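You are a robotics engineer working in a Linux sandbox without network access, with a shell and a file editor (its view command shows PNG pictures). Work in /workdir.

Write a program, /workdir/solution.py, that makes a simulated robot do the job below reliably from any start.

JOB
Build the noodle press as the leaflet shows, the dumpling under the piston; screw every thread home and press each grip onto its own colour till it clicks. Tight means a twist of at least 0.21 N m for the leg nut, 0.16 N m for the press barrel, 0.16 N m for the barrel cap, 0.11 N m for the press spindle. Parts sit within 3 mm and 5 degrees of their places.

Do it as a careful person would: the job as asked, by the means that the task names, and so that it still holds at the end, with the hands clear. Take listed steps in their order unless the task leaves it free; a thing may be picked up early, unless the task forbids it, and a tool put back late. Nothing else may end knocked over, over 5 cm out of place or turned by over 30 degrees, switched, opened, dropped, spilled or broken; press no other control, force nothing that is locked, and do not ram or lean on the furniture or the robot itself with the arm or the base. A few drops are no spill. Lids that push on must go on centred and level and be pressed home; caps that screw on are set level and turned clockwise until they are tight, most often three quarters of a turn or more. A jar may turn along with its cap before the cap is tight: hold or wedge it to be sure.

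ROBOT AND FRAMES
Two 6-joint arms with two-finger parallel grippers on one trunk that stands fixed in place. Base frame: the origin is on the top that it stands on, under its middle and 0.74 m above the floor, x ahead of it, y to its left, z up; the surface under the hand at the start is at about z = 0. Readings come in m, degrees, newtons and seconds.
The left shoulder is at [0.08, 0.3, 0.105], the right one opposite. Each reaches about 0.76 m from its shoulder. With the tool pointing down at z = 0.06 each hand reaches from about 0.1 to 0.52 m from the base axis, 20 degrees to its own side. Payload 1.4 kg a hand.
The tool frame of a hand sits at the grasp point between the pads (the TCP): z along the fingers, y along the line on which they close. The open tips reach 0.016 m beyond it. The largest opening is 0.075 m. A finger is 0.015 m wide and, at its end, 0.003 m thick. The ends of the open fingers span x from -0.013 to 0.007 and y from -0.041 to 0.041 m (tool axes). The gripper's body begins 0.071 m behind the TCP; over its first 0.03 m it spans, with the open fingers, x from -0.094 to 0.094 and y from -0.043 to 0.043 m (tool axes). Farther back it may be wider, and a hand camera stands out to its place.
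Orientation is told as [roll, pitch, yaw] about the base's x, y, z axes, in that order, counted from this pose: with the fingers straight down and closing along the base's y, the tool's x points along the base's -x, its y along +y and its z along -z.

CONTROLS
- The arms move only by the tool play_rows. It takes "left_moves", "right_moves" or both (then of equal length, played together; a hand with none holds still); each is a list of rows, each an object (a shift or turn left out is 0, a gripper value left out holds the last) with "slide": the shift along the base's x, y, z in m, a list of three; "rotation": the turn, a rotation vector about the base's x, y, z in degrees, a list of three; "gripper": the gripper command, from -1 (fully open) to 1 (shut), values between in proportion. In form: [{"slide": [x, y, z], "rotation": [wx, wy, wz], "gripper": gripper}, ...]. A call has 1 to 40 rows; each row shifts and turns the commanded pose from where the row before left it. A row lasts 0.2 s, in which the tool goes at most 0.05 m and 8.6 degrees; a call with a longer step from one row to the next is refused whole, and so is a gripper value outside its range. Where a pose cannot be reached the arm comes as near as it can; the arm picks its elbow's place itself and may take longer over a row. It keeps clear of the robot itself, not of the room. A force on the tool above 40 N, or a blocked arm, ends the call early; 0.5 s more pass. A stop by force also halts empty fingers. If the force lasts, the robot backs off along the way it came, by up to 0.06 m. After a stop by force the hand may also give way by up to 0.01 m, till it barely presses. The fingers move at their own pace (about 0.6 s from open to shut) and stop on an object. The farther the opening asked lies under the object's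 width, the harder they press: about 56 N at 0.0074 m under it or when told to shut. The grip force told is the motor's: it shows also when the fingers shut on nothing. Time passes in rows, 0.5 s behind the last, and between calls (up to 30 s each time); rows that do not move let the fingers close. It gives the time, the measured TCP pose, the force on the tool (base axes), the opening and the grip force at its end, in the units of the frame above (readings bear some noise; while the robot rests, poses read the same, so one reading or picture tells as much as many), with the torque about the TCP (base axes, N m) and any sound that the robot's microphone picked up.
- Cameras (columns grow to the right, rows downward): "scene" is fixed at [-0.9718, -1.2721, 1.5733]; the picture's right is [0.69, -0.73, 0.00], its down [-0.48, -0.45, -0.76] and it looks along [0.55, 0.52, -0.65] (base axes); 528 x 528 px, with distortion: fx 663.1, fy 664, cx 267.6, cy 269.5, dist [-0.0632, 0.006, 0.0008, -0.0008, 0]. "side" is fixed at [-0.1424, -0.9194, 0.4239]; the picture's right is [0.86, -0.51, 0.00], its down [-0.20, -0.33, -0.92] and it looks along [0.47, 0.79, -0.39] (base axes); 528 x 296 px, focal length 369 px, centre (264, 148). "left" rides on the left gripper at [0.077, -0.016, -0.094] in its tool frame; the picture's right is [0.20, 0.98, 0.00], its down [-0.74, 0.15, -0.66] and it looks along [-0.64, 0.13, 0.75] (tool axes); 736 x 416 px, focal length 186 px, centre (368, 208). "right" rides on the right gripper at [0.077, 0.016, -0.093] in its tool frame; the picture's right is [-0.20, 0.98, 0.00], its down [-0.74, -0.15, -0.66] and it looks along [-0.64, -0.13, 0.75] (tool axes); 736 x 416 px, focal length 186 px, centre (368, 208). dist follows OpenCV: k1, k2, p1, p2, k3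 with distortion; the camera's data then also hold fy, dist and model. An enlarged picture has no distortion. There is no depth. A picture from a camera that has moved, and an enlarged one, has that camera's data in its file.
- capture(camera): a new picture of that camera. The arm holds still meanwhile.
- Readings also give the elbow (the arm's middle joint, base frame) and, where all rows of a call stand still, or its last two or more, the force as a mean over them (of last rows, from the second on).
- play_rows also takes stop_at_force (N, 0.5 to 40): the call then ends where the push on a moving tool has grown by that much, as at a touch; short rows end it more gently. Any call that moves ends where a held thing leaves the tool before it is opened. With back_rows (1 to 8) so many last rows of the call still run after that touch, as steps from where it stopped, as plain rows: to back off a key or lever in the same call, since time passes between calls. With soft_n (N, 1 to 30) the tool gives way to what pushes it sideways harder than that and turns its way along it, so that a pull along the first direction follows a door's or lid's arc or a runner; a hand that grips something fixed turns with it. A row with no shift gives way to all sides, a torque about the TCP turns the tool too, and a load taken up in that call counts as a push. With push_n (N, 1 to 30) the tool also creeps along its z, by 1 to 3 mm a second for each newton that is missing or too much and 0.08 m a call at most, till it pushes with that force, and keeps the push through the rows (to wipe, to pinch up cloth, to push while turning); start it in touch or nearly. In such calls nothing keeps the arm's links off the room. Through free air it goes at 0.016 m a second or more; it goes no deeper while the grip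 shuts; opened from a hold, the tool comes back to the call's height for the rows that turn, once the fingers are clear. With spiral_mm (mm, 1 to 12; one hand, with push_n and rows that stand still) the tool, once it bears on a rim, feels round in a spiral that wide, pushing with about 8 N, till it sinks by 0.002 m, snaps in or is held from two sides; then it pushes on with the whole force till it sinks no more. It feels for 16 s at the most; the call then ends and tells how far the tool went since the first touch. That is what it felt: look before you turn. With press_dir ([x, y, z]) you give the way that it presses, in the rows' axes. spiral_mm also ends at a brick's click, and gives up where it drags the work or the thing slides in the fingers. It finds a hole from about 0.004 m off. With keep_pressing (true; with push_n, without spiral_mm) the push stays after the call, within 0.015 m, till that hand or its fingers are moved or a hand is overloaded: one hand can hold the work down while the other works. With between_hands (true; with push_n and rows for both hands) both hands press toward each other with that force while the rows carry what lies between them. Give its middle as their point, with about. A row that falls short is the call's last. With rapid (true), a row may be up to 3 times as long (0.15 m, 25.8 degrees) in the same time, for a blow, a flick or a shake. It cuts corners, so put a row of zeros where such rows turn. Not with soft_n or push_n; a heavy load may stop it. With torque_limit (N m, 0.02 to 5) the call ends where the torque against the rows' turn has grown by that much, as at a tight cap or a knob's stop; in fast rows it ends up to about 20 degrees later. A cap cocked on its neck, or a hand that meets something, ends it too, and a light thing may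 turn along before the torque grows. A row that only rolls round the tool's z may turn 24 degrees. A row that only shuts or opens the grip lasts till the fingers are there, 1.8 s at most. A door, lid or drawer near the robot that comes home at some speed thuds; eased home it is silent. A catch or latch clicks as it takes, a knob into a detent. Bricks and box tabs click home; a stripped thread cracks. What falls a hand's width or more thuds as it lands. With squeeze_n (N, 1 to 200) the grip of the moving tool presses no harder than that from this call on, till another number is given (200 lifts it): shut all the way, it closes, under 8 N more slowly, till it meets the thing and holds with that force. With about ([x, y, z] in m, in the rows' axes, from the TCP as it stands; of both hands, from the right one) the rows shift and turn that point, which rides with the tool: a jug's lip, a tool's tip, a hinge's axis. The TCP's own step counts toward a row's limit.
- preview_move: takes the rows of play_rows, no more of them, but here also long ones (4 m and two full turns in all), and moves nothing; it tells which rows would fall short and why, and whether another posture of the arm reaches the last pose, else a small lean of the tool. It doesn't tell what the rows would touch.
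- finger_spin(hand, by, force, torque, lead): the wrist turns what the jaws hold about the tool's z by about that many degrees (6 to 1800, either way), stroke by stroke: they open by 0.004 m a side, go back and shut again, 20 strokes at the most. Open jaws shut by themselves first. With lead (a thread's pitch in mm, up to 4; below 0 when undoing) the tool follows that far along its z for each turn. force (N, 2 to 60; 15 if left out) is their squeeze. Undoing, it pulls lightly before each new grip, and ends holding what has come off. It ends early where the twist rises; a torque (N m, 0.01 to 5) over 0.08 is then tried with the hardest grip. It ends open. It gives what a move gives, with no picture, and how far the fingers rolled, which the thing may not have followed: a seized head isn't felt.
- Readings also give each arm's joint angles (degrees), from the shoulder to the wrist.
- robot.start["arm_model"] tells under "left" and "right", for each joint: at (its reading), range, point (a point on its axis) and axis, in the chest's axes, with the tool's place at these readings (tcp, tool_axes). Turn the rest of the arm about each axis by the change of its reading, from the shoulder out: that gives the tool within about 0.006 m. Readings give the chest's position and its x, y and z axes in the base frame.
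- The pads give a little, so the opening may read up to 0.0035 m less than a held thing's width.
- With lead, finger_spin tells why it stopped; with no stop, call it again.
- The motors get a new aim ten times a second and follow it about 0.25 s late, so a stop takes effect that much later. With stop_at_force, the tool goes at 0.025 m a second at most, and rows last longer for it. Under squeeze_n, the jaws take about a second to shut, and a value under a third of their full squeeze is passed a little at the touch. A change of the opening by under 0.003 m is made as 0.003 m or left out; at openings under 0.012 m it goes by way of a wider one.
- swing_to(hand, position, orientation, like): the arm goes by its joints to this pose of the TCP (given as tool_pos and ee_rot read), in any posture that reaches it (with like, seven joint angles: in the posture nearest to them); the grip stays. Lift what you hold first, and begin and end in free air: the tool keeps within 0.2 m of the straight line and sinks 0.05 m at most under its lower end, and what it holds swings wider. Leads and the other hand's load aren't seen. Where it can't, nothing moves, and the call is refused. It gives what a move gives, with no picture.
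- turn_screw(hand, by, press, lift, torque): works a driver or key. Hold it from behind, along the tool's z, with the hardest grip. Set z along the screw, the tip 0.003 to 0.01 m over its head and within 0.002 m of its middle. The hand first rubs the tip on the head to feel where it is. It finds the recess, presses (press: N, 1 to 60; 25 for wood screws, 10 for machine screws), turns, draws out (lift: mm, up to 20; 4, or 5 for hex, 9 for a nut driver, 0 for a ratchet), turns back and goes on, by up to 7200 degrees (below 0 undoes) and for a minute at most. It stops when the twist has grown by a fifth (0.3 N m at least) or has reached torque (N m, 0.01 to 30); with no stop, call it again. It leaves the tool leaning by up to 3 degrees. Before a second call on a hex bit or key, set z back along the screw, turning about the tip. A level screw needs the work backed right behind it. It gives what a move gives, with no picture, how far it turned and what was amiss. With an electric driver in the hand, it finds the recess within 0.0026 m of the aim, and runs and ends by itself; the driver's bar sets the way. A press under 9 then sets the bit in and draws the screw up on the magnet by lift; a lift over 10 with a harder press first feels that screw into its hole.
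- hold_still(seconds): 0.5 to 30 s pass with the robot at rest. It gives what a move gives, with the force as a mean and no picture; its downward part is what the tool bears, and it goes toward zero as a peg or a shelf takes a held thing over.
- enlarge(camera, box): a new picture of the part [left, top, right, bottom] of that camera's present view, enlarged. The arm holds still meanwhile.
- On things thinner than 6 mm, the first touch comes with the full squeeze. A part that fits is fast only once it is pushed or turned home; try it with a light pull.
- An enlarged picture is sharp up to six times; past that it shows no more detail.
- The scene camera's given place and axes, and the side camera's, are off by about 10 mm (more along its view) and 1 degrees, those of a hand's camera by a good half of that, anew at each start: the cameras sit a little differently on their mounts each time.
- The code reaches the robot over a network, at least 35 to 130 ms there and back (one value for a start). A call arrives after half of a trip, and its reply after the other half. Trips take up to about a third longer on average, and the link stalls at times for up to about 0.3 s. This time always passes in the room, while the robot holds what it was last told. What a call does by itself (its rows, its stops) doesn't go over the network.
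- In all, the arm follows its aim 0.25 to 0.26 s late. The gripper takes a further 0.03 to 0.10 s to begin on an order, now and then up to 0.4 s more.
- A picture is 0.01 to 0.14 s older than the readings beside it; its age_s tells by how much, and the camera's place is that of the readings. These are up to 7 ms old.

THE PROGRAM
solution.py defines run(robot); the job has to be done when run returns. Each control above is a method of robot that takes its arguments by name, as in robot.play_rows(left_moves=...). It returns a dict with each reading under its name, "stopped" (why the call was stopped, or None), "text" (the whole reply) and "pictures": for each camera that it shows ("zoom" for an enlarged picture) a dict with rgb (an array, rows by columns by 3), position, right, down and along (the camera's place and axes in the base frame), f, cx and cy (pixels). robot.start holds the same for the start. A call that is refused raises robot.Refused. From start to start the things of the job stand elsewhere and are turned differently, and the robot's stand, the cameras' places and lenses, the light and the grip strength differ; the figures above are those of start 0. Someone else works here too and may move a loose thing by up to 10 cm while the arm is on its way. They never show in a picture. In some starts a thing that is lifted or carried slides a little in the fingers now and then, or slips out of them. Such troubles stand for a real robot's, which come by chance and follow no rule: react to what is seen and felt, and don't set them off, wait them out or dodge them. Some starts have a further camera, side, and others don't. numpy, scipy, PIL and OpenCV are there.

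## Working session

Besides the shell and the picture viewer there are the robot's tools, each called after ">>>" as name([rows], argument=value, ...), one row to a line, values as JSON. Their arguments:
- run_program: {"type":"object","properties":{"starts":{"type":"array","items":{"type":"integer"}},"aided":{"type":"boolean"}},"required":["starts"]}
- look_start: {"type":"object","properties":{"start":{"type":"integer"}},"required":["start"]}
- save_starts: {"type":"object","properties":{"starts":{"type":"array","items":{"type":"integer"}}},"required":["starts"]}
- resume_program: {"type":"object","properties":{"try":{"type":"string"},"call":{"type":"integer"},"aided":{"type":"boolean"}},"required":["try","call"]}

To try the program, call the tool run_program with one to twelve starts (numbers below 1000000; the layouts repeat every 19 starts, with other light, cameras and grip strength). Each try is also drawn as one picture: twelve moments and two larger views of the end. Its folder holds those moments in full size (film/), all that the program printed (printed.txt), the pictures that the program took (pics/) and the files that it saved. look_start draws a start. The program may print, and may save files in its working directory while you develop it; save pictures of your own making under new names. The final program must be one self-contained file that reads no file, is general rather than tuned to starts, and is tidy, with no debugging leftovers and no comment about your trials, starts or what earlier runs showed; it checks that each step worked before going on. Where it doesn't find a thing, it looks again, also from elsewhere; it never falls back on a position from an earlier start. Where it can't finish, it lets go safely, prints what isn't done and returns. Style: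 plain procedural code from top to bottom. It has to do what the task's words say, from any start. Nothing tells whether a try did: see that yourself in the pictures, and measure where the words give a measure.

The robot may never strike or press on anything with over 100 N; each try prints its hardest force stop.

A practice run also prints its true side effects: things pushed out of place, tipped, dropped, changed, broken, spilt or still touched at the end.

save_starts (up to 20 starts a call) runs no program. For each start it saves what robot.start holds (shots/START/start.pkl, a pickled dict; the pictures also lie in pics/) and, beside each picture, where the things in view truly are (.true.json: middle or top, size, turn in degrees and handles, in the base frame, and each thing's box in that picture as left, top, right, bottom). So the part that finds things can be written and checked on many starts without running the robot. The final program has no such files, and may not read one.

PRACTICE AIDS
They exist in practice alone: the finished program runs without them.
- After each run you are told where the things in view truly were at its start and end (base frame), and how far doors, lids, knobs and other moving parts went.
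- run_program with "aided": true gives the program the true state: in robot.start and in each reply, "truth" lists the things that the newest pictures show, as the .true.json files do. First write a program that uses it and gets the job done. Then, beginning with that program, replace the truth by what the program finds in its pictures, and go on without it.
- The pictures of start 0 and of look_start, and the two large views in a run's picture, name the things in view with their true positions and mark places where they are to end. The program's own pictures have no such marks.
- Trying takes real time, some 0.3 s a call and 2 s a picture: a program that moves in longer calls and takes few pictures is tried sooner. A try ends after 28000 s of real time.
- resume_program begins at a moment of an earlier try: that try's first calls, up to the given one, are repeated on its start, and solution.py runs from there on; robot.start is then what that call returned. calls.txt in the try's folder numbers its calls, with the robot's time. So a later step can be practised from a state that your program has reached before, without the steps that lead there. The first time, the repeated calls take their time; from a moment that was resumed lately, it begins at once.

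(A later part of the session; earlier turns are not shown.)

```bash
cd /workdir && cat src/p7_handling.py
```

```text
# ---------------------------------------------------------------- taking and setting down

OPENING = 14 * MM
SEEN = 0.45
BULK = hand_balls(0.02)[::2]
GRASPS = {  # pads' place (x, y) and heights on the part, width, directions, side tilt, dislike
    "dish": [((0, 48.5), (19,), 4, (0,), -33, 0)],
    "leg": [((0, 0), (52, 60), 14, (0,), 0, 0)],
    "plate": [((0, 0), (18.5, 21), 62, range(0, 120, 15), 0, 0), ((0, 52), (9, 11), 26, (90, 270), 0, 1)],
    "nut": [((0, 0), (10.5, 12), 27, (0,), 0, 0)],
    "die": [((0, 0), (15, 17), 54, (0,), 0, 0)],
    "barrel": [((0, 0), (36, 48, 62, 72), 55, (0,), 0, 0)],
    "dumpling": [((0, 0), (22, 31), 42, (0,), 0, -0.3)],
    "piston": [((0, 0), (25, 27), 16, (0,), 0, 0)],
    "cap": [((0, 0), (22, 24), 31, (0,), 0, 0), ((0, 0), (10,), 62, (0,), 0, 0.3)],
    "spindle": [((0, 0), (56,), 16, (0, 180), 0, 0)],
}
GIRTHS = {  # the heights and widths at which a part that is tipped over can be held from any side
    "leg": ((52, 14), (62, 14), (34, 14), (12, 14), (86, 8)), "nut": ((9, 27), (6, 27)), "die": ((7.5, 54),),
    "barrel": ((48, 55), (64, 55), (32, 55)), "dumpling": ((18, 42),), "piston": ((5, 48), (22, 16)),
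    "cap": ((6.5, 62), (20, 31)), "spindle": ((28, 12), (14, 12), (42, 12)),
    "red grip": ((17, 20.6), (10, 20.6)), "green grip": ((17, 20.6), (10, 20.6))}
LENGTHS = {"nut": 14, "red grip": 28, "green grip": 28}


def grasps_of(entries):
    """The tool's poses in the part's frame, the widths between the pads, and how little each is liked."""
    tools, widths, dislikes = [], [], []
    tilts = np.arange(-30, 80, 7.5)
    for place, heights, width, yaws, side_tilt, dislike in entries:
        for rank, height in enumerate(heights):
            for yaw in yaws:
                tools.append(pose(np.array([*place, height]) * MM) @ spin(2, yaw * DEG) @ spin(0, side_tilt * DEG)
                             @ spin(1, -tilts * DEG) @ DOWNWARD @ pose(-PAD))
                widths.append(np.full(len(tilts), width * MM))
                dislikes.append(dislike + 0.3 * rank + np.abs(tilts) / 60)
    return np.concatenate(tools), np.concatenate(widths), np.concatenate(dislikes)


def grasps_all_round(name):
    """The same for a part that is tipped over."""
    tools, widths, dislikes = [], [], []
    tilts = np.arange(-180, 180, 7.5)
    for shy in (0, 2.5, 5):
        hand = raised(shy * MM) @ DOWNWARD @ pose(-PAD)
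        for rank, (height, width) in enumerate(GIRTHS[kind_of(name)]):
            for yaw in (90, 270) if name == "spindle" else (0,):
                tools.append(raised(height * MM) @ spin(2, yaw * DEG) @ spin(1, -tilts * DEG) @ hand)
                widths.append(np.full(len(tilts), width * MM))
                dislikes.append(0.2 * rank + shy / 8 + np.abs(tilts - 60) / 120)
        if kind_of(name) in LENGTHS:
            tools.append(raised(LENGTHS[kind_of(name)] / 2 * MM) @ spin(0, np.array([90, -90]) * DEG) @ hand)
            widths.append(np.full(2, LENGTHS[kind_of(name)] * MM))
            dislikes.append(np.full(2, 0.6 + shy / 8))
    return np.concatenate(tools), np.concatenate(widths), np.concatenate(dislikes)


def likenesses(name):
    """The turns that leave a part as it was."""
    turns = spin(2, np.arange(0, 360, 360 / (SHAPES[kind_of(name)]["repeats"] or 24)) * DEG)
    return np.concatenate([turns, turns @ raised(36 * MM) @ DOWNWARD]) if name == "dumpling" else turns


def height_over_table(tools, balls):
    return (tools[..., 2, :3] @ balls[:, :3].T + tools[..., 2, 3:] - balls[:, 3]).min(axis=-1)


def strain(side, tools):
    """How awkward tool poses are for an arm; infinite where it can't take them."""
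    joints = joints_for(side, tools, roughly=True)
    room, reach = joint_room(joints), length(tools[..., :2, 3] - ROOT[side][:2])
    cost = np.exp(-np.maximum(room, 0) / (8 * DEG)) + 0.25 * joints[..., 5] ** 2 + 0.8 * joints[..., 4] ** 2
    cost += (np.maximum(np.abs(joints[..., 2] - 7 * DEG) - 45 * DEG, 0) / (20 * DEG)) ** 2 + (np.maximum(reach - 0.35, 0) / 0.12) ** 2
    return np.where((room > 1.5 * DEG) & (height_over_table(tools, BULK) > -3 * MM), cost, np.inf)


def drawn_back(tools, distance):
    return tools @ raised(-distance)


def back_off_distance(name, grasp):
    """How far the open hand has to go back along its fingers to be clear of the part."""
    return np.clip(0.028 - apply(inverse(grasp), parts[name]["corners"])[:, 2].min(), 0.035, 0.07)


def path_cost(side, tools):
    """The strain of the worst of the poses along the first axis."""
    return strain(side, tools).max(axis=0)


def open_gap(width):
    return np.clip(width + OPENING, 24 * MM, WIDEST)


def release_gap(name, width):
    """The barrel leaves the fingers little room to open."""
    return min(width + (4.5 if name in ("dumpling", "piston") else 11) * MM, WIDEST)


def lift_of(name):
    return 0.04 if belief["parent"][name] else 0.025


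def pick_poses(name, tools):
    return np.array([tools, drawn_back(tools, 0.025), drawn_back(tools, 0.05), raised(lift_of(name)) @ tools])


def place_poses(tools, frames, rise, sweep):
    """The tool where it sets a part down, as it then draws back or turns the part, and where it came from."""
    after = [frames @ spin(2, -share * sweep) @ inverse(frames) @ tools if sweep else drawn_back(tools, 0.04 * share)
             for share in (0.5, 1)]
    return np.array([tools, *after, raised(rise) @ tools])


def screening(side, paths):
    """What each path (the poses along the first axis) costs because the spindle's other pin blocks the camera's view."""
    if "spindle" not in rig["done"]:
        return 0.0
    sight = apply(paths, np.linspace(belief["value"][side + " camera"][:3, 3], 2 * PAD, 15)[:10])
    pins = apply(where("spindle"), [(x * MM, 0, 0.075) for x in PIN_X.values()])
    return 1.5 * (length(sight[..., None, :] - pins) < 0.022).any(axis=(0, 2, 3))


def crowding(side, paths, gap, skip=()):
    """What each path costs for lack of room; infinite where the arm would touch."""
    room = clearance(side, joints_for(side, paths), gap, skip=[OTHER[side], *skip])
    cost = np.exp(-room.min(axis=0) / (1.5 * MM)) + np.exp(-room[-1] / (8 * MM)) + screening(side, paths)
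    return np.where(room.min(axis=0) > 0.7 * MM, cost, np.inf)


def plan_move(name, goals, rise, sweep=0.0, sides=SIDES):
    """The cheapest arm and grasp, as a tool pose in the part's frame, that takes the part to one of the goals."""
    upright = lean(where(name) @ likenesses(name)).min() < 25 * DEG and lean(goals).min() < 25 * DEG
    all_round = kind_of(name) in GIRTHS and not (upright and kind_of(name) in GRASPS)
    grasps, widths, dislikes = grasps_all_round(name) if all_round else grasps_of(GRASPS[kind_of(name)])
    dislikes += rig["unrest"] * chance.random(len(dislikes))
    turned_grasps = likenesses(name)[None] @ grasps[:, None]
    picks = pick_poses(name, where(name) @ turned_grasps)
    places = place_poses(goals[None] @ grasps[:, None], goals[None], rise, sweep)
    best = {"cost": np.inf}
    for side in sides:
        pick_costs, place_costs = 0.5 * path_cost(side, picks), path_cost(side, places)
        pick_costs += rig["unrest"] * (chance.random(pick_costs.shape[1]) + chance.random())
        bounds = pick_costs.min(axis=1) + place_costs.min(axis=1) + dislikes
        for number in np.argsort(bounds):
            if not bounds[number] < best["cost"] - 0.3:
                break
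            gap, ways = open_gap(widths[number]), np.argsort(place_costs[number])[:12]
            pick_costs[number] += crowding(side, picks[:3, number], gap)
            if pick_costs[number].min() == np.inf:
                continue
            cramped = crowding(side, places[:, number, ways], release_gap(name, widths[number]), [name])
            place_cost = (place_costs[number, ways] + cramped).min()
            costs = pick_costs[number] + place_cost + dislikes[number]
            for way in np.argsort(costs):
                if costs[way] < best["cost"] and permitted(side, picks[2::-1, number, way], gap + 4 * MM):
                    best = {"side": side, "grasp": turned_grasps[number, way], "width": widths[number], "gap": gap,
                            "cost": costs[way], "placing": place_cost + dislikes[number]}
    return best if best["cost"] < np.inf else None


def crooked_grasps(side, name, straight, gap):
    """Bends these grasps a little, round by round, to find room for the hand; tells the best with what they are worth."""
    limits = np.array([5 * MM, 0, 2 * MM, 28 * DEG, 4 * DEG, 28 * DEG])
    skews = chance.uniform(-1, 1, (len(straight), 6))
    for _ in range(3):
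        grasps = straight @ pose(PAD) @ nudge(skews * limits) @ pose(-PAD)
        paths = pick_poses(name, where(name) @ grasps)[:3]
        kept = np.flatnonzero(path_cost(side, paths) < np.inf)[:800]
        if not len(kept):
            return
        room = clearance(side, joints_for(side, paths[:, kept]), gap, skip=[OTHER[side]]).min(axis=0)
        worth = np.minimum(room / MM, 2.5) - 0.7 * length(skews[kept]) ** 2
        yield worth.max(), grasps[kept[worth.argmax()]]
        chosen = np.repeat(kept[np.argsort(-worth)[:20]], 20)
        straight, skews = straight[chosen], np.clip(skews[chosen] + 0.25 * chance.normal(size=(len(chosen), 6)), -1, 1)


def plan_rescue(name):
    """Any grasp at all that gets hold of an awkwardly lying part."""
    grasps, widths, _ = grasps_all_round(name) if kind_of(name) in GIRTHS else grasps_of(GRASPS[kind_of(name)])
    plans = []
    for side in SIDES:
        for width in np.unique(widths):
            straight = chance.choice(likenesses(name), 12000) @ chance.choice(grasps[widths == width], 12000)
            gap = min(width + chance.uniform(6, 12) * MM, WIDEST)
            plans += [{"side": side, "grasp": grasp, "width": width, "gap": gap, "cost": chance.random() * rig["unrest"] - worth,
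                       "crooked": True} for worth, grasp in crooked_grasps(side, name, straight, gap) if worth > -4]
    for plan in sorted(plans, key=lambda one: one["cost"]):
        if permitted(plan["side"], pick_poses(name, where(name) @ plan["grasp"])[2::-1], plan["gap"] + 4 * MM):
            return plan
    raise Trouble("no grasp was found")


def settle(side, tool, near=0.5 * MM):
    """Brings the tool to a true pose close by, making up for the joints' friction."""
    for _ in range(3):
        miss = twist_of(inverse(where(side)) @ tool)
        if length(miss[:3]) < near and length(miss[3:]) < near / 0.08:
            return
        play(side, joints_for(side, tool), 0.5)


def inspect(side, *names, around=None):
    """Fits the named parts, and others that show, in a close-up; tells how well the named ones matched."""
    picture = close_up(side, np.vstack([corners_of(name) for name in names]) if around is None else around, 1.5)
    matches = track_all(picture, dict.fromkeys(names)) if picture else {}
    return [matches.get(name) or 0.0 for name in names]


def fresh_view(first, name):
    """Takes the first arm's camera, or else the other's, to a fresh view of the part; tells which, if any."""
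    points = apply(where(name), np.vstack(parts[name]["edges"])[::3, :3])
    steep = (68, 90) if belief["parent"][name] == "barrel" and name != "cap" else (25, 85)
    nearest = 0.11 + max(rig["floor"] - middle_of(name)[2], 0)
    for side, farthest in ((first, nearest + 0.11), (first, nearest + 0.2), (OTHER[first], nearest + 0.2)):
        park(OTHER[side])
        choices = np.vstack([viewpoints(side, middle_of(name), (nearest, farthest), steep) for _ in range(2)])
        choices = choices[np.argsort(length(choices - arms[side]["joints"]))[:50]]
        eyes = (true_chain(side, choices)[:, 6] @ belief["value"][side + " camera"])[:, :3, 3]
        shown = np.array([np.mean(~hidden_by_parts(eye, points)) for eye in eyes])
        for index in np.argsort(-shown / (1 + 0.15 * length(choices - arms[side]["joints"])))[:3]:
            if travel(side, choices[index]):
                return side
    return None


def look_from_elsewhere(side, name):
    """Tells how well the part matches in a fresh view."""
    side = fresh_view(side, name)
    return inspect(side, belief["parent"][name] or name, name, around=corners_of(name))[1] if side else 0.0


def confirm(side, name):
    """Makes sure that a part which the hand has let go of shows where it is believed to be."""
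    if inspect(side, belief["parent"][name] or name, name, around=corners_of(name))[1] > SEEN:
        return
    withdraw(side)
    for slack in (1, 3):
        doubt(name, slack * spread(1, 1, 1.5, 2))
        if look_from_elsewhere(side, name) > SEEN:
            return
    lose(name)
    raise Trouble("it is not where it was put")


def wrong_way_round(side, name):
    """Whether a close-up shows that the part lies the other way round; the belief then follows."""
    picture = close_up(side, corners_of(name), 1.9) if name != "dumpling" else None
    if picture is None:
        return False
    scores = []
    for _ in range(2):
        result = fit_loosely(name, picture, spread(2.5, 2.5, 2, 2)) or {"match": 0, "extent": 0}
        edges = result["extent"] * max(result["match"] - 0.35, 0)
        scores.append(pin_colours(picture, where(name)) if name == "spindle" else edges)
        turn_round(name)
    if scores[1] < (scores[0] + 0.35 if name == "spindle" else 1.07 * scores[0] + 1):
        return False
    turn_round(name)
    loosen(name, spread(2.5, 2.5, 2, 2))
    track(name, picture)
    return True


def grip_part(side, name, plan):
    """Shuts the hand on the part; on the dumpling so lightly that it keeps no dent."""
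    squeeze, squash, slack = (4.5, 6, 6) if name == "dumpling" else (200, 1.5, 4)
    set_gap(side, 0, squeeze_n=squeeze)
    if name == "dumpling":
        order("hold_still", seconds=0.5)
    if abs(arms[side]["gap"] - plan["width"] + squash * MM) > slack * MM:
        doubt(name, spread(3, 1, 1, 3))
        raise Trouble("the fingers did not close on it")
    doubt(name, np.array([0.5 * MM, 2 * MM, 0.5 * MM, 1.5 * DEG, 1 * DEG, 2 * DEG]), plan["grasp"] @ pose(PAD))
    rig["last rest"][name] = belief["parent"][name], belief["value"][name]
    attach(name, side)
    gap = arms[side]["gap"]
    arms[side].update({"held width": plan["width"], "least gap": max(0.35 * plan["width"], min(gap - 4.5 * MM, 0.75 * gap))})


def note_squared(side, name, grasp):
    """Takes in that the pads have centred the part between them, and have squared it up if its sides are flat."""
    flat = (0.25 if kind_of(name) == "leg" else 1.5) * DEG
    if name not in ("dish", "dumpling"):
        constrain(name, side, inverse(grasp), np.array([0.1, 0.3 * MM, 0.1, flat, 1, flat]), grasp @ pose(PAD))


def play_in_hand(name):
    """By how many mm a part may slide along itself in the hand and still look much the same."""
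    return 2.5 if kind_of(name) == "leg" else 0.25


def check_held(side, name, match):
    """Makes sure that the part shows in the hand, if need be where it has slid or swung to."""
    for _ in range(2):
        if match > SEEN - 0.1:
            return
        loosen(name, np.array([8 * MM, 1 * MM, 8 * MM, 2 * DEG, 25 * DEG, 2 * DEG]))
        match = inspect(side, name)[0]
    if match < SEEN:
        raise Trouble("it does not show in the hand")


def approach(name, plan):
    """Brings the open hand before the part and makes sure that the part is still there."""
    side, grasp = plan["side"], plan["grasp"]
    back = back_off_distance(name, grasp)
    park(OTHER[side])
    set_gap(side, plan["gap"], squeeze_n=200)
    while back > 0.02 and strain(side, drawn_back(where(name) @ grasp, back)) == np.inf:
        back -= 0.005
    if not travel(side, joints_for(side, drawn_back(where(name) @ grasp, back))):
        raise Trouble("the way to it is blocked")
    look_round(side, LOOSE_PARTS)
    if name in parts and inspect(side, name)[0] < 0.4:
        lose(name)
    if name not in parts or length(miss_of(side, drawn_back(where(name) @ grasp, back))[:3]) > 0.02:
        raise Trouble("it is no longer where it was")
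    if (name in rig["last seen"] or "grip" in name) and wrong_way_round(side, name):
        raise Trouble("it lies the other way round")
    path = pick_poses(name, where(name) @ grasp)[2::-1]
    if clearance(side, joints_for(side, path), plan["gap"], skip=[name, OTHER[side]]).min() < (-5 if "crooked" in plan else -1.5) * MM:
        raise Trouble("something is in the hand's way")
    if not permitted(side, path, plan["gap"]):
        raise Trouble("the hand would come too near the robot's body")
    settle(side, drawn_back(where(name) @ grasp, back), 1.5 * MM)


def holds_fast(side):
    """Pulls lightly, and tells whether the held part has caught in its thread."""
    heights = []
    for _ in range(3):
        slide_to(side, raised(2.5 * MM) @ where(side), 0.1, touch=True)
        heights.append(where(side)[2, 3])
    if heights[-1] - heights[0] > 3 * MM:
        return False
    slide_to(side, raised(-1 * MM) @ where(side), 0.1, touch=True)
    return True


def take(name, plan):
    """Picks the part up as planned."""
    side, grasp, lift = plan["side"], plan["grasp"], lift_of(name)
    approach(name, plan)
    if slide_to(side, drawn_back(where(name) @ grasp, 0.008), 0.4) or length(arms[side]["force"]) > 18:
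        raise Trouble("the hand met something")
    inspect(side, name)
    slide_to(side, where(name) @ grasp, 0.2)
    settle(side, where(name) @ grasp, 0.8 * MM)
    grip_part(side, name, plan)
    holder, rest = rig["last rest"][name]
    if kind_of(name) in THREADS and holder in rig["done"] and holds_fast(side):
        let_go(side, name, holder)
        believe(name, raised(rest[2, 3]) @ spin(2, heading(rest)), spread(0.3, 2, 0.3, 3), holder)
        raise Trouble("it is fast in its thread already")
    inspect(side, name)
    lifted = raised(lift) @ where(side)
    upward = "crooked" not in plan and permitted(side, lifted[None], arms[side]["gap"])
    slide_to(side, lifted if upward else raised(3 * MM) @ drawn_back(where(side), 0.045), 0.3)
    if "crooked" in plan:
        loosen(name, spread(2, 2, 10, 10))
    else:
        doubt(name, spread(0.3, play_in_hand(name), 0.7, 0.7))
        note_squared(side, name, grasp)
    check_held(side, name, inspect(side, name)[0])


def reachable_goals(side, name, goals, rise, sweep=0.0):
    """The numbers of the goals to which the held part can be taken, the handiest first."""
    places = place_poses(tool_for(name, goals), goals, rise, sweep)
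    costs = path_cost(side, places) + screening(side, places) + rig["unrest"] * chance.random(len(goals))
    ways = np.argsort(costs)[:24]
    room = clearance(side, joints_for(side, places[:, ways]), arms[side]["gap"] + 0.006).min(axis=0)
    costs = np.where(room > -1.5 * MM, costs[ways] + np.exp(-room.clip(-0.01) / (1.5 * MM)), np.inf)
    return ways[np.argsort(costs)[:np.isfinite(costs).sum()]]


def hover(side, name, goals, rise, sweep=0.0):
    """Carries the held part to that height over the best of the goals and tells which."""
    for way in reachable_goals(side, name, goals, rise, sweep)[:3]:
        if travel(side, joints_for(side, raised(rise) @ tool_for(name, goals[way]))):
            doubt(name, spread(0.2, play_in_hand(name), 0.5, 0.5))
            return way
    raise Trouble("its place can't be reached with this grasp")


def tool_for(name, frame):
    """The tool's pose that puts the held part at this one."""
    return frame @ inverse(belief["value"][name])


def miss_of(name, frame):
    """What the part lacks of being at this pose, along and about the pose's axes."""
    return twist_of(inverse(frame) @ where(name))


def let_go(side, name, holder):
    """Opens the hand; the part stays with the holder, or on the table."""
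    attach(name, holder)
    set_gap(side, release_gap(name, arms[side]["held width"]))


def draw_back(side, back=0.04):
    """Takes the hand back along its fingers, and on till it has room."""
    while back > 0.005 and strain(side, drawn_back(where(side), back)) == np.inf:
        back -= 0.005
    slide_to(side, drawn_back(where(side), back), 0.5)
    get_clear(side)


def lower(side, name, frame):
    """Lowers the held part till it is at that pose or sits on something, or till the camera is about to."""
    for _ in range(12):
        above = (where(name) - frame)[2, 3]
        step = min(above + 1.2 * MM, 4.5 * MM)
        if height_over_table(where(side), CAMERA_BALLS) < step - 2 * MM:
            return
        slide_to(side, raised(-step) @ where(side), 0.1, touch=True)
        if above < 3.3 * MM or above - (where(name) - frame)[2, 3] < 0.3 * step:
            return


def withdraw(side):
    """Takes a hand away from whatever it is near."""
    if held_by(side):
        for _ in range(4):
            if room_at(side, arms[side]["joints"][None])[0] < 4 * MM:
                slide_to(side, raised(0.015) @ where(side), 0.3)
        get_clear(side)
    elif room_at(side, arms[side]["joints"][None])[0] < 0.7 * TRAVEL_ROOM or arms[side]["grip"] > 2:
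        set_gap(side, min(arms[side]["gap"] + 0.012, WIDEST))
        draw_back(side)


def free_places(name, sides):
    """Bare places for the part, no nearer to the table's ends than things have stood; the handiest for these arms first."""
    cells = np.stack(np.meshgrid(np.arange(0.06, 0.44, 0.02), np.arange(*rig["table span"], 0.02), 0), axis=-1).reshape(-1, 3)
    room = np.min([distance_to(model, apply(inverse(where(other)), cells + 0.005 * UP))
                   for other, model in parts.items() if other != name], axis=0)
    room = np.minimum(room, length(cells - where("base")[:3, 3]) - 0.125) - parts[name]["radius"]
    on_mat = (length(cells[:, None] - rig["mat"]) < parts[name]["radius"] + 0.012).sum(axis=1) > 2
    reaches = np.array([length((cells - ROOT[side])[:, :2]) for side in sides])
    costs = np.square(np.maximum(reaches - 0.26, 0.2 - reaches).clip(0) / 0.12).sum(axis=0) + 2 * np.exp(-room / 0.025)
    costs += chance.uniform(0, 0.3, len(cells))
    usable = np.flatnonzero((room > 0.015) & ~on_mat)
    return cells[usable[np.argsort(costs[usable])]]


def come_to_rest(name, frame):
    """The pose in which a part comes to lie that is let go on the table at this one."""
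    rests = spin(0, np.array(TIPS[kind_of(name)]) * DEG)[:, None] @ likenesses(name)
    top = max(rests[..., 2, :3].reshape(-1, 3) @ frame[:3, :3].T, key=lambda direction: direction[2])
    rocked = Rotation.align_vectors(UP, top)[0].as_matrix() @ frame[:3, :3]
    return pose(apply(frame, parts[name]["middle"]) * [1, 1, 0]) @ on_table(name, pose(axes=rocked))


def set_down(side, name, frames):
    """Sets the held part down on the table at the best of these poses."""
    frame = frames[hover(side, name, frames, 0.02)]
    inspect(side, name)
    slide_to(side, tool_for(name, raised(5 * MM) @ frame), 0.3)
    lower(side, name, frame)
    let_go(side, name, None)
    draw_back(side)
    believe(name, come_to_rest(name, where(name)), FIXED)
    loosen(name, spread(2.5, 0.3, 0.3, 3))
    confirm(side, name)


def put_aside(side, name):
    """Sets the held part down on a bare place: in a way that it can rest if the hand allows that, else as it is held."""
    places = pose(free_places(name, [side])[:24:4])[:, None]
    rests = np.concatenate([frame @ likenesses(name) for _, frame in resting_poses(name, True)])
    as_held = spin(2, np.arange(0, 360, 15) * DEG) @ on_table(name, pose(axes=where(name)[:3, :3]))
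    for poses, height in ((rests, 0), (rests, 6), (as_held, 0), (as_held, 6), (rests, 20), (as_held, 20), (as_held, 50)):
        frames = (raised(height * MM) @ places @ poses).reshape(-1, 4, 4)
        if len(reachable_goals(side, name, frames, 0.02)):
            break
    set_down(side, name, frames)
```

```bash
cd /workdir && cat src/p8_fitting.py && cat src/p5_motion.py
```

```text
# ---------------------------------------------------------------- putting parts in

ENTRIES = {
    # heights over the seat in mm at which the part meets its mouth and at which the hand has taken it far enough,
    # the radius of the fit (below 0 if the part has the hole), and the tilt in degrees with which it is worked in
    "dish": (3.5, 0, 40, 0),
    "leg": (22, 0, 9.9, 15),
    "plate": (25.6, 0, -4.75, 0),
    "nut": (15.6, 7, -4, 12),
    "die": (7, 0, 27, 6),
    "barrel": (7, 5.6, -31, 6),
    "dumpling": (75, 54, 21, 0),
    "piston": (39, 2, 24, 7),
    "cap": (10, 8, -28, 6),
    "spindle": (21, 18, 6, 0),
    "red grip": (17.7, 4, -3.8, 12),
    "green grip": (17.7, 4, -3.8, 12),
}


def move_part(side, name, frames, pace=0.5, touch=False):
    """Takes the held part through these poses."""
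    return play(side, joints_for(side, tool_for(name, frames)), pace, touch=touch)


def tipped(name, mouth, azimuth, shift, height, share=1.0):
    """The part over its mouth, tipped toward the azimuth, its lowest point that far past the wall and that high."""
    radius, tilt = ENTRIES[kind_of(name)][2:]
    toe = pose([abs(radius) * MM, 0, 0])
    return (mouth @ spin(2, azimuth) @ pose([np.sign(radius) * shift, 0, height]) @ toe @ spin(1, share * tilt * DEG)
            @ inverse(toe) @ spin(2, -azimuth))


def tip_in(side, name, mouth, azimuth):
    """Dips one edge of the part past the rim, slides it against the wall and stands the part up."""
    radius, tilt = ENTRIES[kind_of(name)][2:]
    aside, dip = min(3.5, 0.5 * abs(radius)) * MM, min(2.2, abs(radius) * tilt * DEG) * MM
    for height in (7 * MM, 2.5 * MM, -dip):
        move_part(side, name, tipped(name, mouth, azimuth, -aside, height))
    move_part(side, name, tipped(name, mouth, azimuth, 5 * MM, -dip), 0.08, touch=True)
    upright = [tipped(name, mouth, azimuth, 4.5 * MM, -dip - (1 - share) * 2 * MM, share) for share in (0.5, 0)]
    move_part(side, name, np.array([*upright, mouth @ raised(-5 * MM)]), 0.3, touch=True)


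def tipping_ways(side, name, mouth):
    """The azimuths toward which the part can be tipped, the easiest first; a grip must not push the spindle loose."""
    azimuths = np.arange(45, 405, 90 if kind_of(name) == "leg" else 30) * DEG
    if "grip" in name:
        pushes = -(mouth @ spin(2, azimuths))[:, :3, 0]
        azimuths = azimuths[np.cross((mouth - where("spindle"))[:3, 3], pushes)[:, 2] < 0.012]
    tools = tool_for(name, np.array([[tipped(name, mouth, one, shift, -2 * MM) for one in azimuths] for shift in (-4 * MM, 6 * MM)]))
    costs = path_cost(side, tools)
    room = clearance(side, joints_for(side, tools[0]), arms[side]["gap"])
    return [azimuths[index] for index in np.argsort(costs) if costs[index] < np.inf and room[index] > -0.5 * MM]


def work_down(side, name, frame):
    """Lowers a part that has entered, and rocks a leg or the plate where it jams on the way."""
    lower(side, name, frame)
    for _ in range(3 * (kind_of(name) in ("leg", "plate"))):
        jammed = 2 * MM < miss_of(name, frame)[2] < (ENTRIES[kind_of(name)][0] - 4) * MM
        if not jammed or height_over_table(where(side), CAMERA_BALLS) < 4 * MM:
            return
        angles = np.linspace(0, 4 * np.pi, 25)[1:]
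        sway = np.c_[np.cos(angles), np.sin(angles), -angles / 8, np.sin(angles), np.cos(angles), np.sin(angles / 2)]
        move_part(side, name, where(name) @ nudge(sway * spread(2, 2, 1.5, 1)), 0.25, touch=True)
        lower(side, name, frame)


def slack_of(name):
    """How far off its seat's axis a part may seem to be when it has gone in."""
    return {"dish": 3.5, "dumpling": 4, "piston": 2}.get(name, 1.4) * MM


def aim_at(side, name, mouth, attempt, felt):
    """Where to try the mouth this time; pictures err most along the line of sight, which the rim's felt height shows."""
    sight = mouth[:3, 3] - where(side + " camera")[:3, 3]
    sight /= length(sight)
    unsure = min(attempt, 4) / 4
    deeper = felt * sight[2] / max(sight[2] ** 2, 0.25) * chance.uniform(1 - unsure, 1)
    deeper += chance.normal() * unsure * 0.6 * MM / max(abs(sight[2]), 0.28)
    aside = chance.normal(size=6) * unsure * spread(0.5, 0, 0, min(1.5, 0.04 / parts[name]["girth"]))
    return pose(deeper * sight) @ mouth @ nudge(aside)


def push_in(side, name, mouth):
    """Centres the part over the mouth and lowers it straight; a level hand, as on a grip, gives way the most."""
    move_part(side, name, mouth @ raised(5 * MM))
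    settle(side, tool_for(name, mouth @ raised(2 * MM)), 0.7 * MM)
    move_part(side, name, mouth @ raised((-8 if "grip" in name else -4.5) * MM), 0.05, touch=True)
    if name == "spindle":
        move_part(side, name, mouth @ raised(-4 * MM) @ spin(2, -np.array([5, 10, 15, 20]) * DEG), 0.5, touch=True)


def enter(side, name, holder, seat):
    """Works the held part into the mouth over its seat, as far as the hand can take it; tells whether it went in."""
    height, enough, _, tilt = ENTRIES[kind_of(name)]
    shallow = height - enough < 3.2
    by_turns = shallow or "grip" in name
    felt = 0.0
    for attempt in range(8):
        mouth = aim_at(side, name, where(holder) @ seat @ raised(height * MM), attempt, felt)
        if strain(side, tool_for(name, mouth @ raised(-5 * MM))) == np.inf:
            break
        ways = tipping_ways(side, name, mouth) if tilt and not (by_turns and attempt % 2 == 0) else []
        if ways:
            tip_in(side, name, mouth, ways[attempt // (1 + by_turns) % min(len(ways), 4)])
        else:
            push_in(side, name, mouth)
        doubt("base", spread(0.4, 0, 0, 0.2))
        for needed in (2.5 * MM, 0.8 * MM):
            if miss_of(name, mouth)[2] < -needed and not shallow or "grip" in name:
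                work_down(side, name, where(holder) @ seat @ raised(enough * MM))
                miss = miss_of(name, mouth)
                if miss[2] < -6.5 * MM and length(miss[:2]) < 8 * MM:
                    return True
            look_at_fit(side, name, holder, seat)
            mouth = where(holder) @ seat @ raised(height * MM)
            miss = miss_of(name, mouth)
            centred = length(miss[:2]) < slack_of(name) * (1 + attempt / 6)
            if centred and name != "spindle" and miss[2] < (0 if shallow else -min(6, 0.45 * (height - enough))) * MM:
                return True
            if shallow or not centred or miss[2] > -0.8 * MM:
                break
        if shallow and length(miss[:2]) < 4 * MM and holds_fast(side):
            return True
        felt = np.clip(miss[2] + 0.4 * MM, -2 * MM, 2 * MM)
        slide_to(side, raised(8 * MM - miss_of(name, mouth)[2]) @ where(side), 0.2)
        look_at_fit(side, name, holder, seat)
    slide_to(side, raised(0.025) @ where(side), 0.2)
    return False


def look_at_fit(side, name, holder, seat):
    around = np.vstack([corners_of(name), apply(where(holder) @ seat, parts[name]["corners"])])
    matches = inspect(side, holder, name, around=around)
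    if rig["base astray"] and matches[0] < SEEN:
        lose("base")
        raise Trouble("the base is no longer where it was")
    check_held(side, name, matches[1])


# ---------------------------------------------------------------- moving

TRAVEL_ROOM = 0.018
FRICTION = np.array([0.05, 0.15, 0.15, 0.6, 0.38, 0.55]) * DEG
rig = {}


class Trouble(Exception):
    """A step did not go as planned."""


def read_tool(reply, side):
    axes = Rotation.from_euler("xyz", reply[side + "_ee_rot"], degrees=True).as_matrix()
    return pose(reply[side + "_tool_pos"] - ROOT[side], axes) @ DOWNWARD


def note_reading(reply):
    for side in SIDES:
        arms[side]["gap"] = reply[side + "_finger_gap"]
        arms[side]["grip"] = reply[side + "_finger_force"]
        arms[side]["force"] = np.array(reply[side + "_wrist_force"])
        arms[side]["torque"] = np.array(reply[side + "_ft_torque"])
        note_joints(side, solve_chain(read_tool(reply, side)))


def start_afresh(side):
    """At the start and after a stop, the motors are told to stay where they are."""
    arm = arms[side]
    arm.update({"told": arm["joints"], "aim": arm["joints"], "way": 0.0})


def order(control, **arguments):
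    """Calls one of the robot's controls, and notices when a part has left a hand."""
    try:
        reply = getattr(rig["robot"], control)(**arguments)
    except rig["robot"].Refused as refusal:
        raise Trouble(str(refusal)) from None
    for sound in re.findall("snap|click|pop", str(reply.get("heard"))):
        rig["clicked"] = sound != "pop"
    if "left_tool_pos" in reply:
        note_reading(reply)
        reply["stopped"] = reply["stopped"] or ("out of reach" if "out of reach" in reply["text"] else None)
        for side in SIDES:
            stopped = reply["stopped"] if side + "_moves" in arguments else None
            if stopped:
                start_afresh(side)
            for name in held_by(side):
                if arms[side]["gap"] < arms[side]["least gap"] or "left the tool" in str(stopped):
                    lose(name)
                    raise Trouble("it slipped out of the hand")
    return reply


def lose(name):
    """Forgets a part, but for where it was last."""
    rig["last seen"][name] = where(name)
    if belief["parent"][name] not in SIDES:
        rig["last rest"][name] = belief["parent"][name], belief["value"][name]
    del parts[name]


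def held_by(side):
    return [name for name in parts if belief["parent"][name] == side]


def rows_along(tools):
    return [{"slide": (last[:3, 3] - first[:3, 3]).tolist(),
             "rotation": (turn_vector(last[:3, :3] @ first[:3, :3].T) / DEG).tolist()} for first, last in zip(tools, tools[1:])]


def tell_motors(side, joints, touch=False):
    """The poses, from the last one told, that take the joints through these readings in spite of their friction.

    A miss of the last aim, the more so after a long way through free air, shows where the command truly stands.
    """
    arm = arms[side]
    gain, limit = 1 - 0.65 * np.exp(-arm["way"] / (25 * DEG)), 0.1 * DEG * (arm["way"] > 0) + 0.03 * arm["way"]
    told = arm["told"] - np.clip(gain * (arm["aim"] - arm["joints"]), -limit, limit)
    steps, leads = np.diff(np.vstack([arm["joints"], joints]), axis=0), [np.zeros(6)]
    for step in steps:
        leads.append(np.clip(leads[-1] + step / (0.12 * DEG), -1, 1))
    commands = np.vstack([told, joints + FRICTION * leads[1:]])
    arm.update({"told": commands[-1], "aim": joints[-1], "way": 0.0 if touch else length(steps).sum()})
    return chain(commands)[:, 6]


def rows_through(tools, pace):
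    """Rows along a fine path of poses, at that share of the full speed, easing in and out."""
    steps = twist_of(inverse(tools[:-1]) @ tools[1:])
    efforts = np.r_[0, np.cumsum(np.maximum(length(steps[:, :3]) / 0.048, length(steps[:, 3:]) / (8.3 * DEG)) + 1e-9)]
    count = int(np.ceil(efforts[-1] / pace + (1 if efforts[-1] > 0.6 * pace else 0)))
    shares = np.r_[0.5, np.ones(count - 2), 0.5] if count > 1 else np.ones(1)
    marks = np.interp(np.cumsum(shares) / shares.sum() * efforts[-1], efforts, np.arange(len(tools)))
    indices = np.minimum(marks.astype(int), len(steps) - 1)
    return rows_along([tools[0], *tools[indices] @ nudge((marks - indices)[:, None] * steps[indices])])


def grip_row(gap):
    return {"gripper": float(np.clip(1 - 2 * gap / WIDEST, -1, 1))}


def play(side, joints, pace=1.0, gap=None, touch=False, **options):
    """Sets the fingers' gap, if given, and sends the arm through these joint readings; tells why it was stopped."""
    if np.isnan(joints).any():
        return "out of reach"
    rows = rows_through(tell_motors(side, np.atleast_2d(joints), touch), pace) + [{"slide": [0, 0, 0]}]
    rows = rows if gap is None else [grip_row(gap)] + rows
    for first in range(0, len(rows), 40):
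        stopped = order("play_rows", **{side + "_moves": rows[first:first + 40]}, rapid=bool(pace > 1), **options)["stopped"]
        if stopped and re.search("force|blocked", stopped):
            raise Trouble("the hand met something")
        if stopped:
            return stopped
    return None


def slide_to(side, tool, pace=0.5, **options):
    """Takes the tool straight to a true pose."""
    return play(side, joints_for(side, between(where(side), tool, np.linspace(0, 1, 13)[1:])), pace, **options)


def set_gap(side, gap, **options):
    return order("play_rows", **{side + "_moves": [grip_row(gap)]}, **options)


def room_from_robot(side, joints, balls):
    """How far balls in the tool's frame are from the arms' feet and from their own arm, as the robot reckons it."""
    frames, across = chain(joints), np.r_[ROOT[OTHER[side]] - ROOT[side], 0]
    hand, room = moved_balls(frames[:, 6], balls), np.full(len(joints), 1.0)
    fixed = np.vstack([FOOT_BALLS, FOOT_BALLS + across, ARM_BALLS[0] + across])
    body = np.concatenate([np.broadcast_to(fixed, (len(joints), *fixed.shape)), moved_balls(frames[:, 0], ARM_BALLS[0]),
                           moved_balls(frames[:, 1], ARM_BALLS[1][:3])], axis=1)
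    for ball in np.moveaxis(body, 1, 0):
        near = length(ball[:, :3] - apply(frames[:, 6], (0, 0, -0.07))) < 0.24
        gaps = length(hand[near, :, :3] - ball[near, None, :3]) - hand[near, :, 3] - ball[near, 3:]
        room[near] = np.minimum(room[near], gaps.min(axis=1))
    return np.maximum(room - 4 * MM, room / 3)


def clearance(side, joints, gap, load=None, skip=()):
    """The least distance between the arm, with a load of balls in its tool's frame, and all but the skipped parts or arm."""
    reachable = joint_room(joints) > 0
    result = np.full(reachable.shape, -1.0)
    if not reachable.any():
        return result
    balls = arm_balls(side, joints[reachable], gap, links=(3, 2, 1))
    hand = hand_balls(gap)
    if load is not None:
        balls = np.concatenate([moved_balls(true_chain(side, joints[reachable])[:, 6], load), balls], axis=1)
    centres, radii = balls[..., :3], balls[..., 3]
    wall = where("leaflet")[0, 3] + 0.19 if "leaflet" in parts else 0.45 + 0.55 * centres[..., 2]
    gaps = np.minimum(centres[..., 2] - rig["floor"], wall - centres[..., 0])
    for ball in rig["unseen"]:
        gaps = np.minimum(gaps, length(centres - ball[:3]) - ball[3])
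    for name, model in parts.items():
        if name not in skip and belief["parent"][name] != side:
            frame = where(name)
            near = length(centres - apply(frame, model["middle"])) < model["radius"] + radii + 0.035
            if near.any():
                gaps[near] = np.minimum(gaps[near], distance_to(model, apply(inverse(frame), centres[near])))
    other = arm_balls(OTHER[side], arms[OTHER[side]]["joints"], arms[OTHER[side]]["gap"])
    other = other[(other[:, 3] > 0.004) & (OTHER[side] not in skip)]
    for ball in other[(length(other[:, None, :3] - centres[:, ::8].reshape(-1, 3)) < 0.2).any(axis=1)]:
        gaps = np.minimum(gaps, length(centres - ball[:3]) - ball[3] - 0.02)
    own = room_from_robot(side, joints[reachable], hand if load is None else np.vstack([hand, load]))
    result[reachable] = np.minimum(np.minimum((gaps - radii).min(axis=1), own), 0.035)
    return result


def near_the_robot(tools):
    return length(tools[:, None, :2, 3] - [ROOT["left"][:2], ROOT["right"][:2], (0, 0)]).min() < 0.21


def refused_rows(side, joints):
    """The steps between these joint readings at which the robot, which keeps clear of itself, would fall short."""
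    if not near_the_robot(true_chain(side, joints)[:, 6]):
        return []
    text = order("preview_move", **{side + "_moves": rows_along(chain(joints)[:, 6])})["text"]
    refused = re.search(r"fall short: row ([\d, ]+)", text)
    return [int(row) for row in re.findall(r"\d+", refused.group(1))] if refused else []


def load_balls(name, in_hand):
    samples = np.vstack(parts[name]["edges"])[::8, :3]
    points = apply(in_hand, np.vstack([parts[name]["corners"][::2], samples]))
    return np.c_[points, np.zeros(len(points))]


def load_of(side):
    return load_balls(held_by(side)[0], belief["value"][held_by(side)[0]]) if held_by(side) else None


def joint_line(first, last):
    return np.linspace(first, last, 2 + int(length((last - first) * [1, 1, 1, 0.6, 0.6, 0.4]) / 0.025))


def room_at(side, joints):
    """The clearance of the arm with its present grip and load."""
    return clearance(side, np.clip(joints, JOINT_LOW + 1e-3, JOINT_HIGH - 1e-3), arms[side]["gap"], load_of(side))


def way_out(side, joints, wanted=0.7 * TRAVEL_ROOM):
    """Joint readings close by, with more room, that the arm can go to straight from these."""
    for _ in range(3):
        room = room_at(side, joints[None])[0]
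        if room > wanted:
            return
        twists = chance.normal(size=(200, 6)) * [0.012, 0.008, 0.012, 0.15, 0.15, 0.05] + [0, 0, -0.022, 0, 0, 0]
        ends = joints_for(side, true_chain(side, joints)[6] @ nudge(twists))
        ends, turns = ends[joint_room(ends) > DEG], length(twists[joint_room(ends) > DEG, 3:])
        rooms = room_at(side, np.linspace(joints, ends, 8)[1:])
        worth = np.where(rooms.min(axis=0) > min(room, 3 * MM) - MM, rooms[-1] + 2 * rooms.min(axis=0) - 0.02 * turns, -1)
        if not len(ends) or worth.max() == -1:
            return
        joints = ends[worth.argmax()]
        yield joints


def get_clear(side):
    for joints in way_out(side, arms[side]["joints"]):
        play(side, joint_line(arms[side]["joints"], joints)[1:], 0.5)


def free_ways(side, start, goal, detours, room=TRAVEL_ROOM):
    """Ways to the goal that touch nothing known, as their corners in joint readings; they are grown from both ends."""
    ends = np.array([start, goal])
    slack = room_at(side, ends) - MM

    def free(first, last):
        joints = joint_line(first, last)
        needed = np.minimum(room, (slack + 0.03 * length(joints[:, None] - ends)).min(axis=1))
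        return all((room_at(side, joints[some]) >= needed[some]).all() for some in (slice(None, None, 5), slice(None)))

    if free(start, goal):
        yield [start, goal]
    vias = chance.normal(size=(4 * detours, 6)) * [0.25, 0.35, 0.35, 0.4, 0.3, 0.3] + [0, -0.3, -0.1, 0, 0, 0]
    vias = vias * chance.uniform(0.2, 1.5, (len(vias), 1)) + start + (goal - start) * chance.uniform(-0.1, 1.1, (len(vias), 1))
    vias = vias[(joint_room(vias) > 4 * DEG) & (room_at(side, vias) > room + 0.005)]
    trees = [[start]], [[goal]]
    for via in vias[np.argsort(length(vias - start) + length(vias - goal))][:detours]:
        joined = []
        for tree in trees:
            nearest = tree[:1] + sorted(tree[1:], key=lambda way: length(way[-1] - via) + len(way))[:3]
            grown = next(([way + [via]] for way in nearest if len(way) < 4 and free(way[-1], via)), [])
            tree += grown
            joined += grown
        if len(joined) == 2:
            yield joined[0] + joined[1][-2::-1]


def ways_to(side, goal):
    """The straight way if it is free, then ways that first leave and last enter any narrow place."""
    start = arms[side]["joints"]
    yield from free_ways(side, start, goal, 0)
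    for wanted, room in TRAVEL_ROOM * np.array([(0.7, 1), (1.7, 0.8), (1.7, 0.6)]):
        out, into = [start, *way_out(side, start, wanted)], [goal, *way_out(side, goal, wanted)]
        for _, corners in zip(range(8), free_ways(side, out[-1], into[-1], 120, room)):
            yield out[:-1] + corners + into[-2::-1]


def steps_along(corners):
    """A way in as many steps as a preview takes."""
    count = min(12, 36 // (len(corners) - 1))
    return np.vstack([corners[0], *(np.linspace(*leg, 1 + count)[1:] for leg in zip(corners, corners[1:]))])


def permitted(side, tools, gap):
    """Whether the robot would let the hand go to these poses."""
    if not near_the_robot(tools):
        return True
    if abs(arms[side]["gap"] - gap) > 2 * MM and not held_by(side):
        set_gap(side, gap, squeeze_n=200)
    park(OTHER[side])
    goals = joints_for(side, tools)
    steps = steps_along(next(ways_to(side, goals[0]), [arms[side]["joints"], goals[0]]))
    return max(refused_rows(side, np.vstack([steps, goals[1:]])), default=0) < len(steps) - 1


def travel(side, goal):
    """Takes the arm around all known things to these joint readings; tells whether it arrived."""
    for corners in ways_to(side, goal) if joint_room(goal) > 0 else ():
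        if not refused_rows(side, steps_along(corners)):
            legs = zip(corners, corners[1:])
            stopped = any(play(side, joint_line(*leg)[1:], 0.75 if held_by(side) else 1.0) for leg in legs)
            return not stopped and length(arms[side]["joints"] - goal) < 6 * DEG
    return False


def come_to(side, tool):
    """Travels to a true pose in a narrow place, the last of the way slowly; tells whether it arrived."""
    goal = joints_for(side, tool)
    way = [goal, *way_out(side, goal)] if joint_room(goal) > 0 else [goal]
    return travel(side, way.pop()) and not any(
        play(side, joint_line(arms[side]["joints"], joints)[1:], 0.4) for joints in way[::-1])
```

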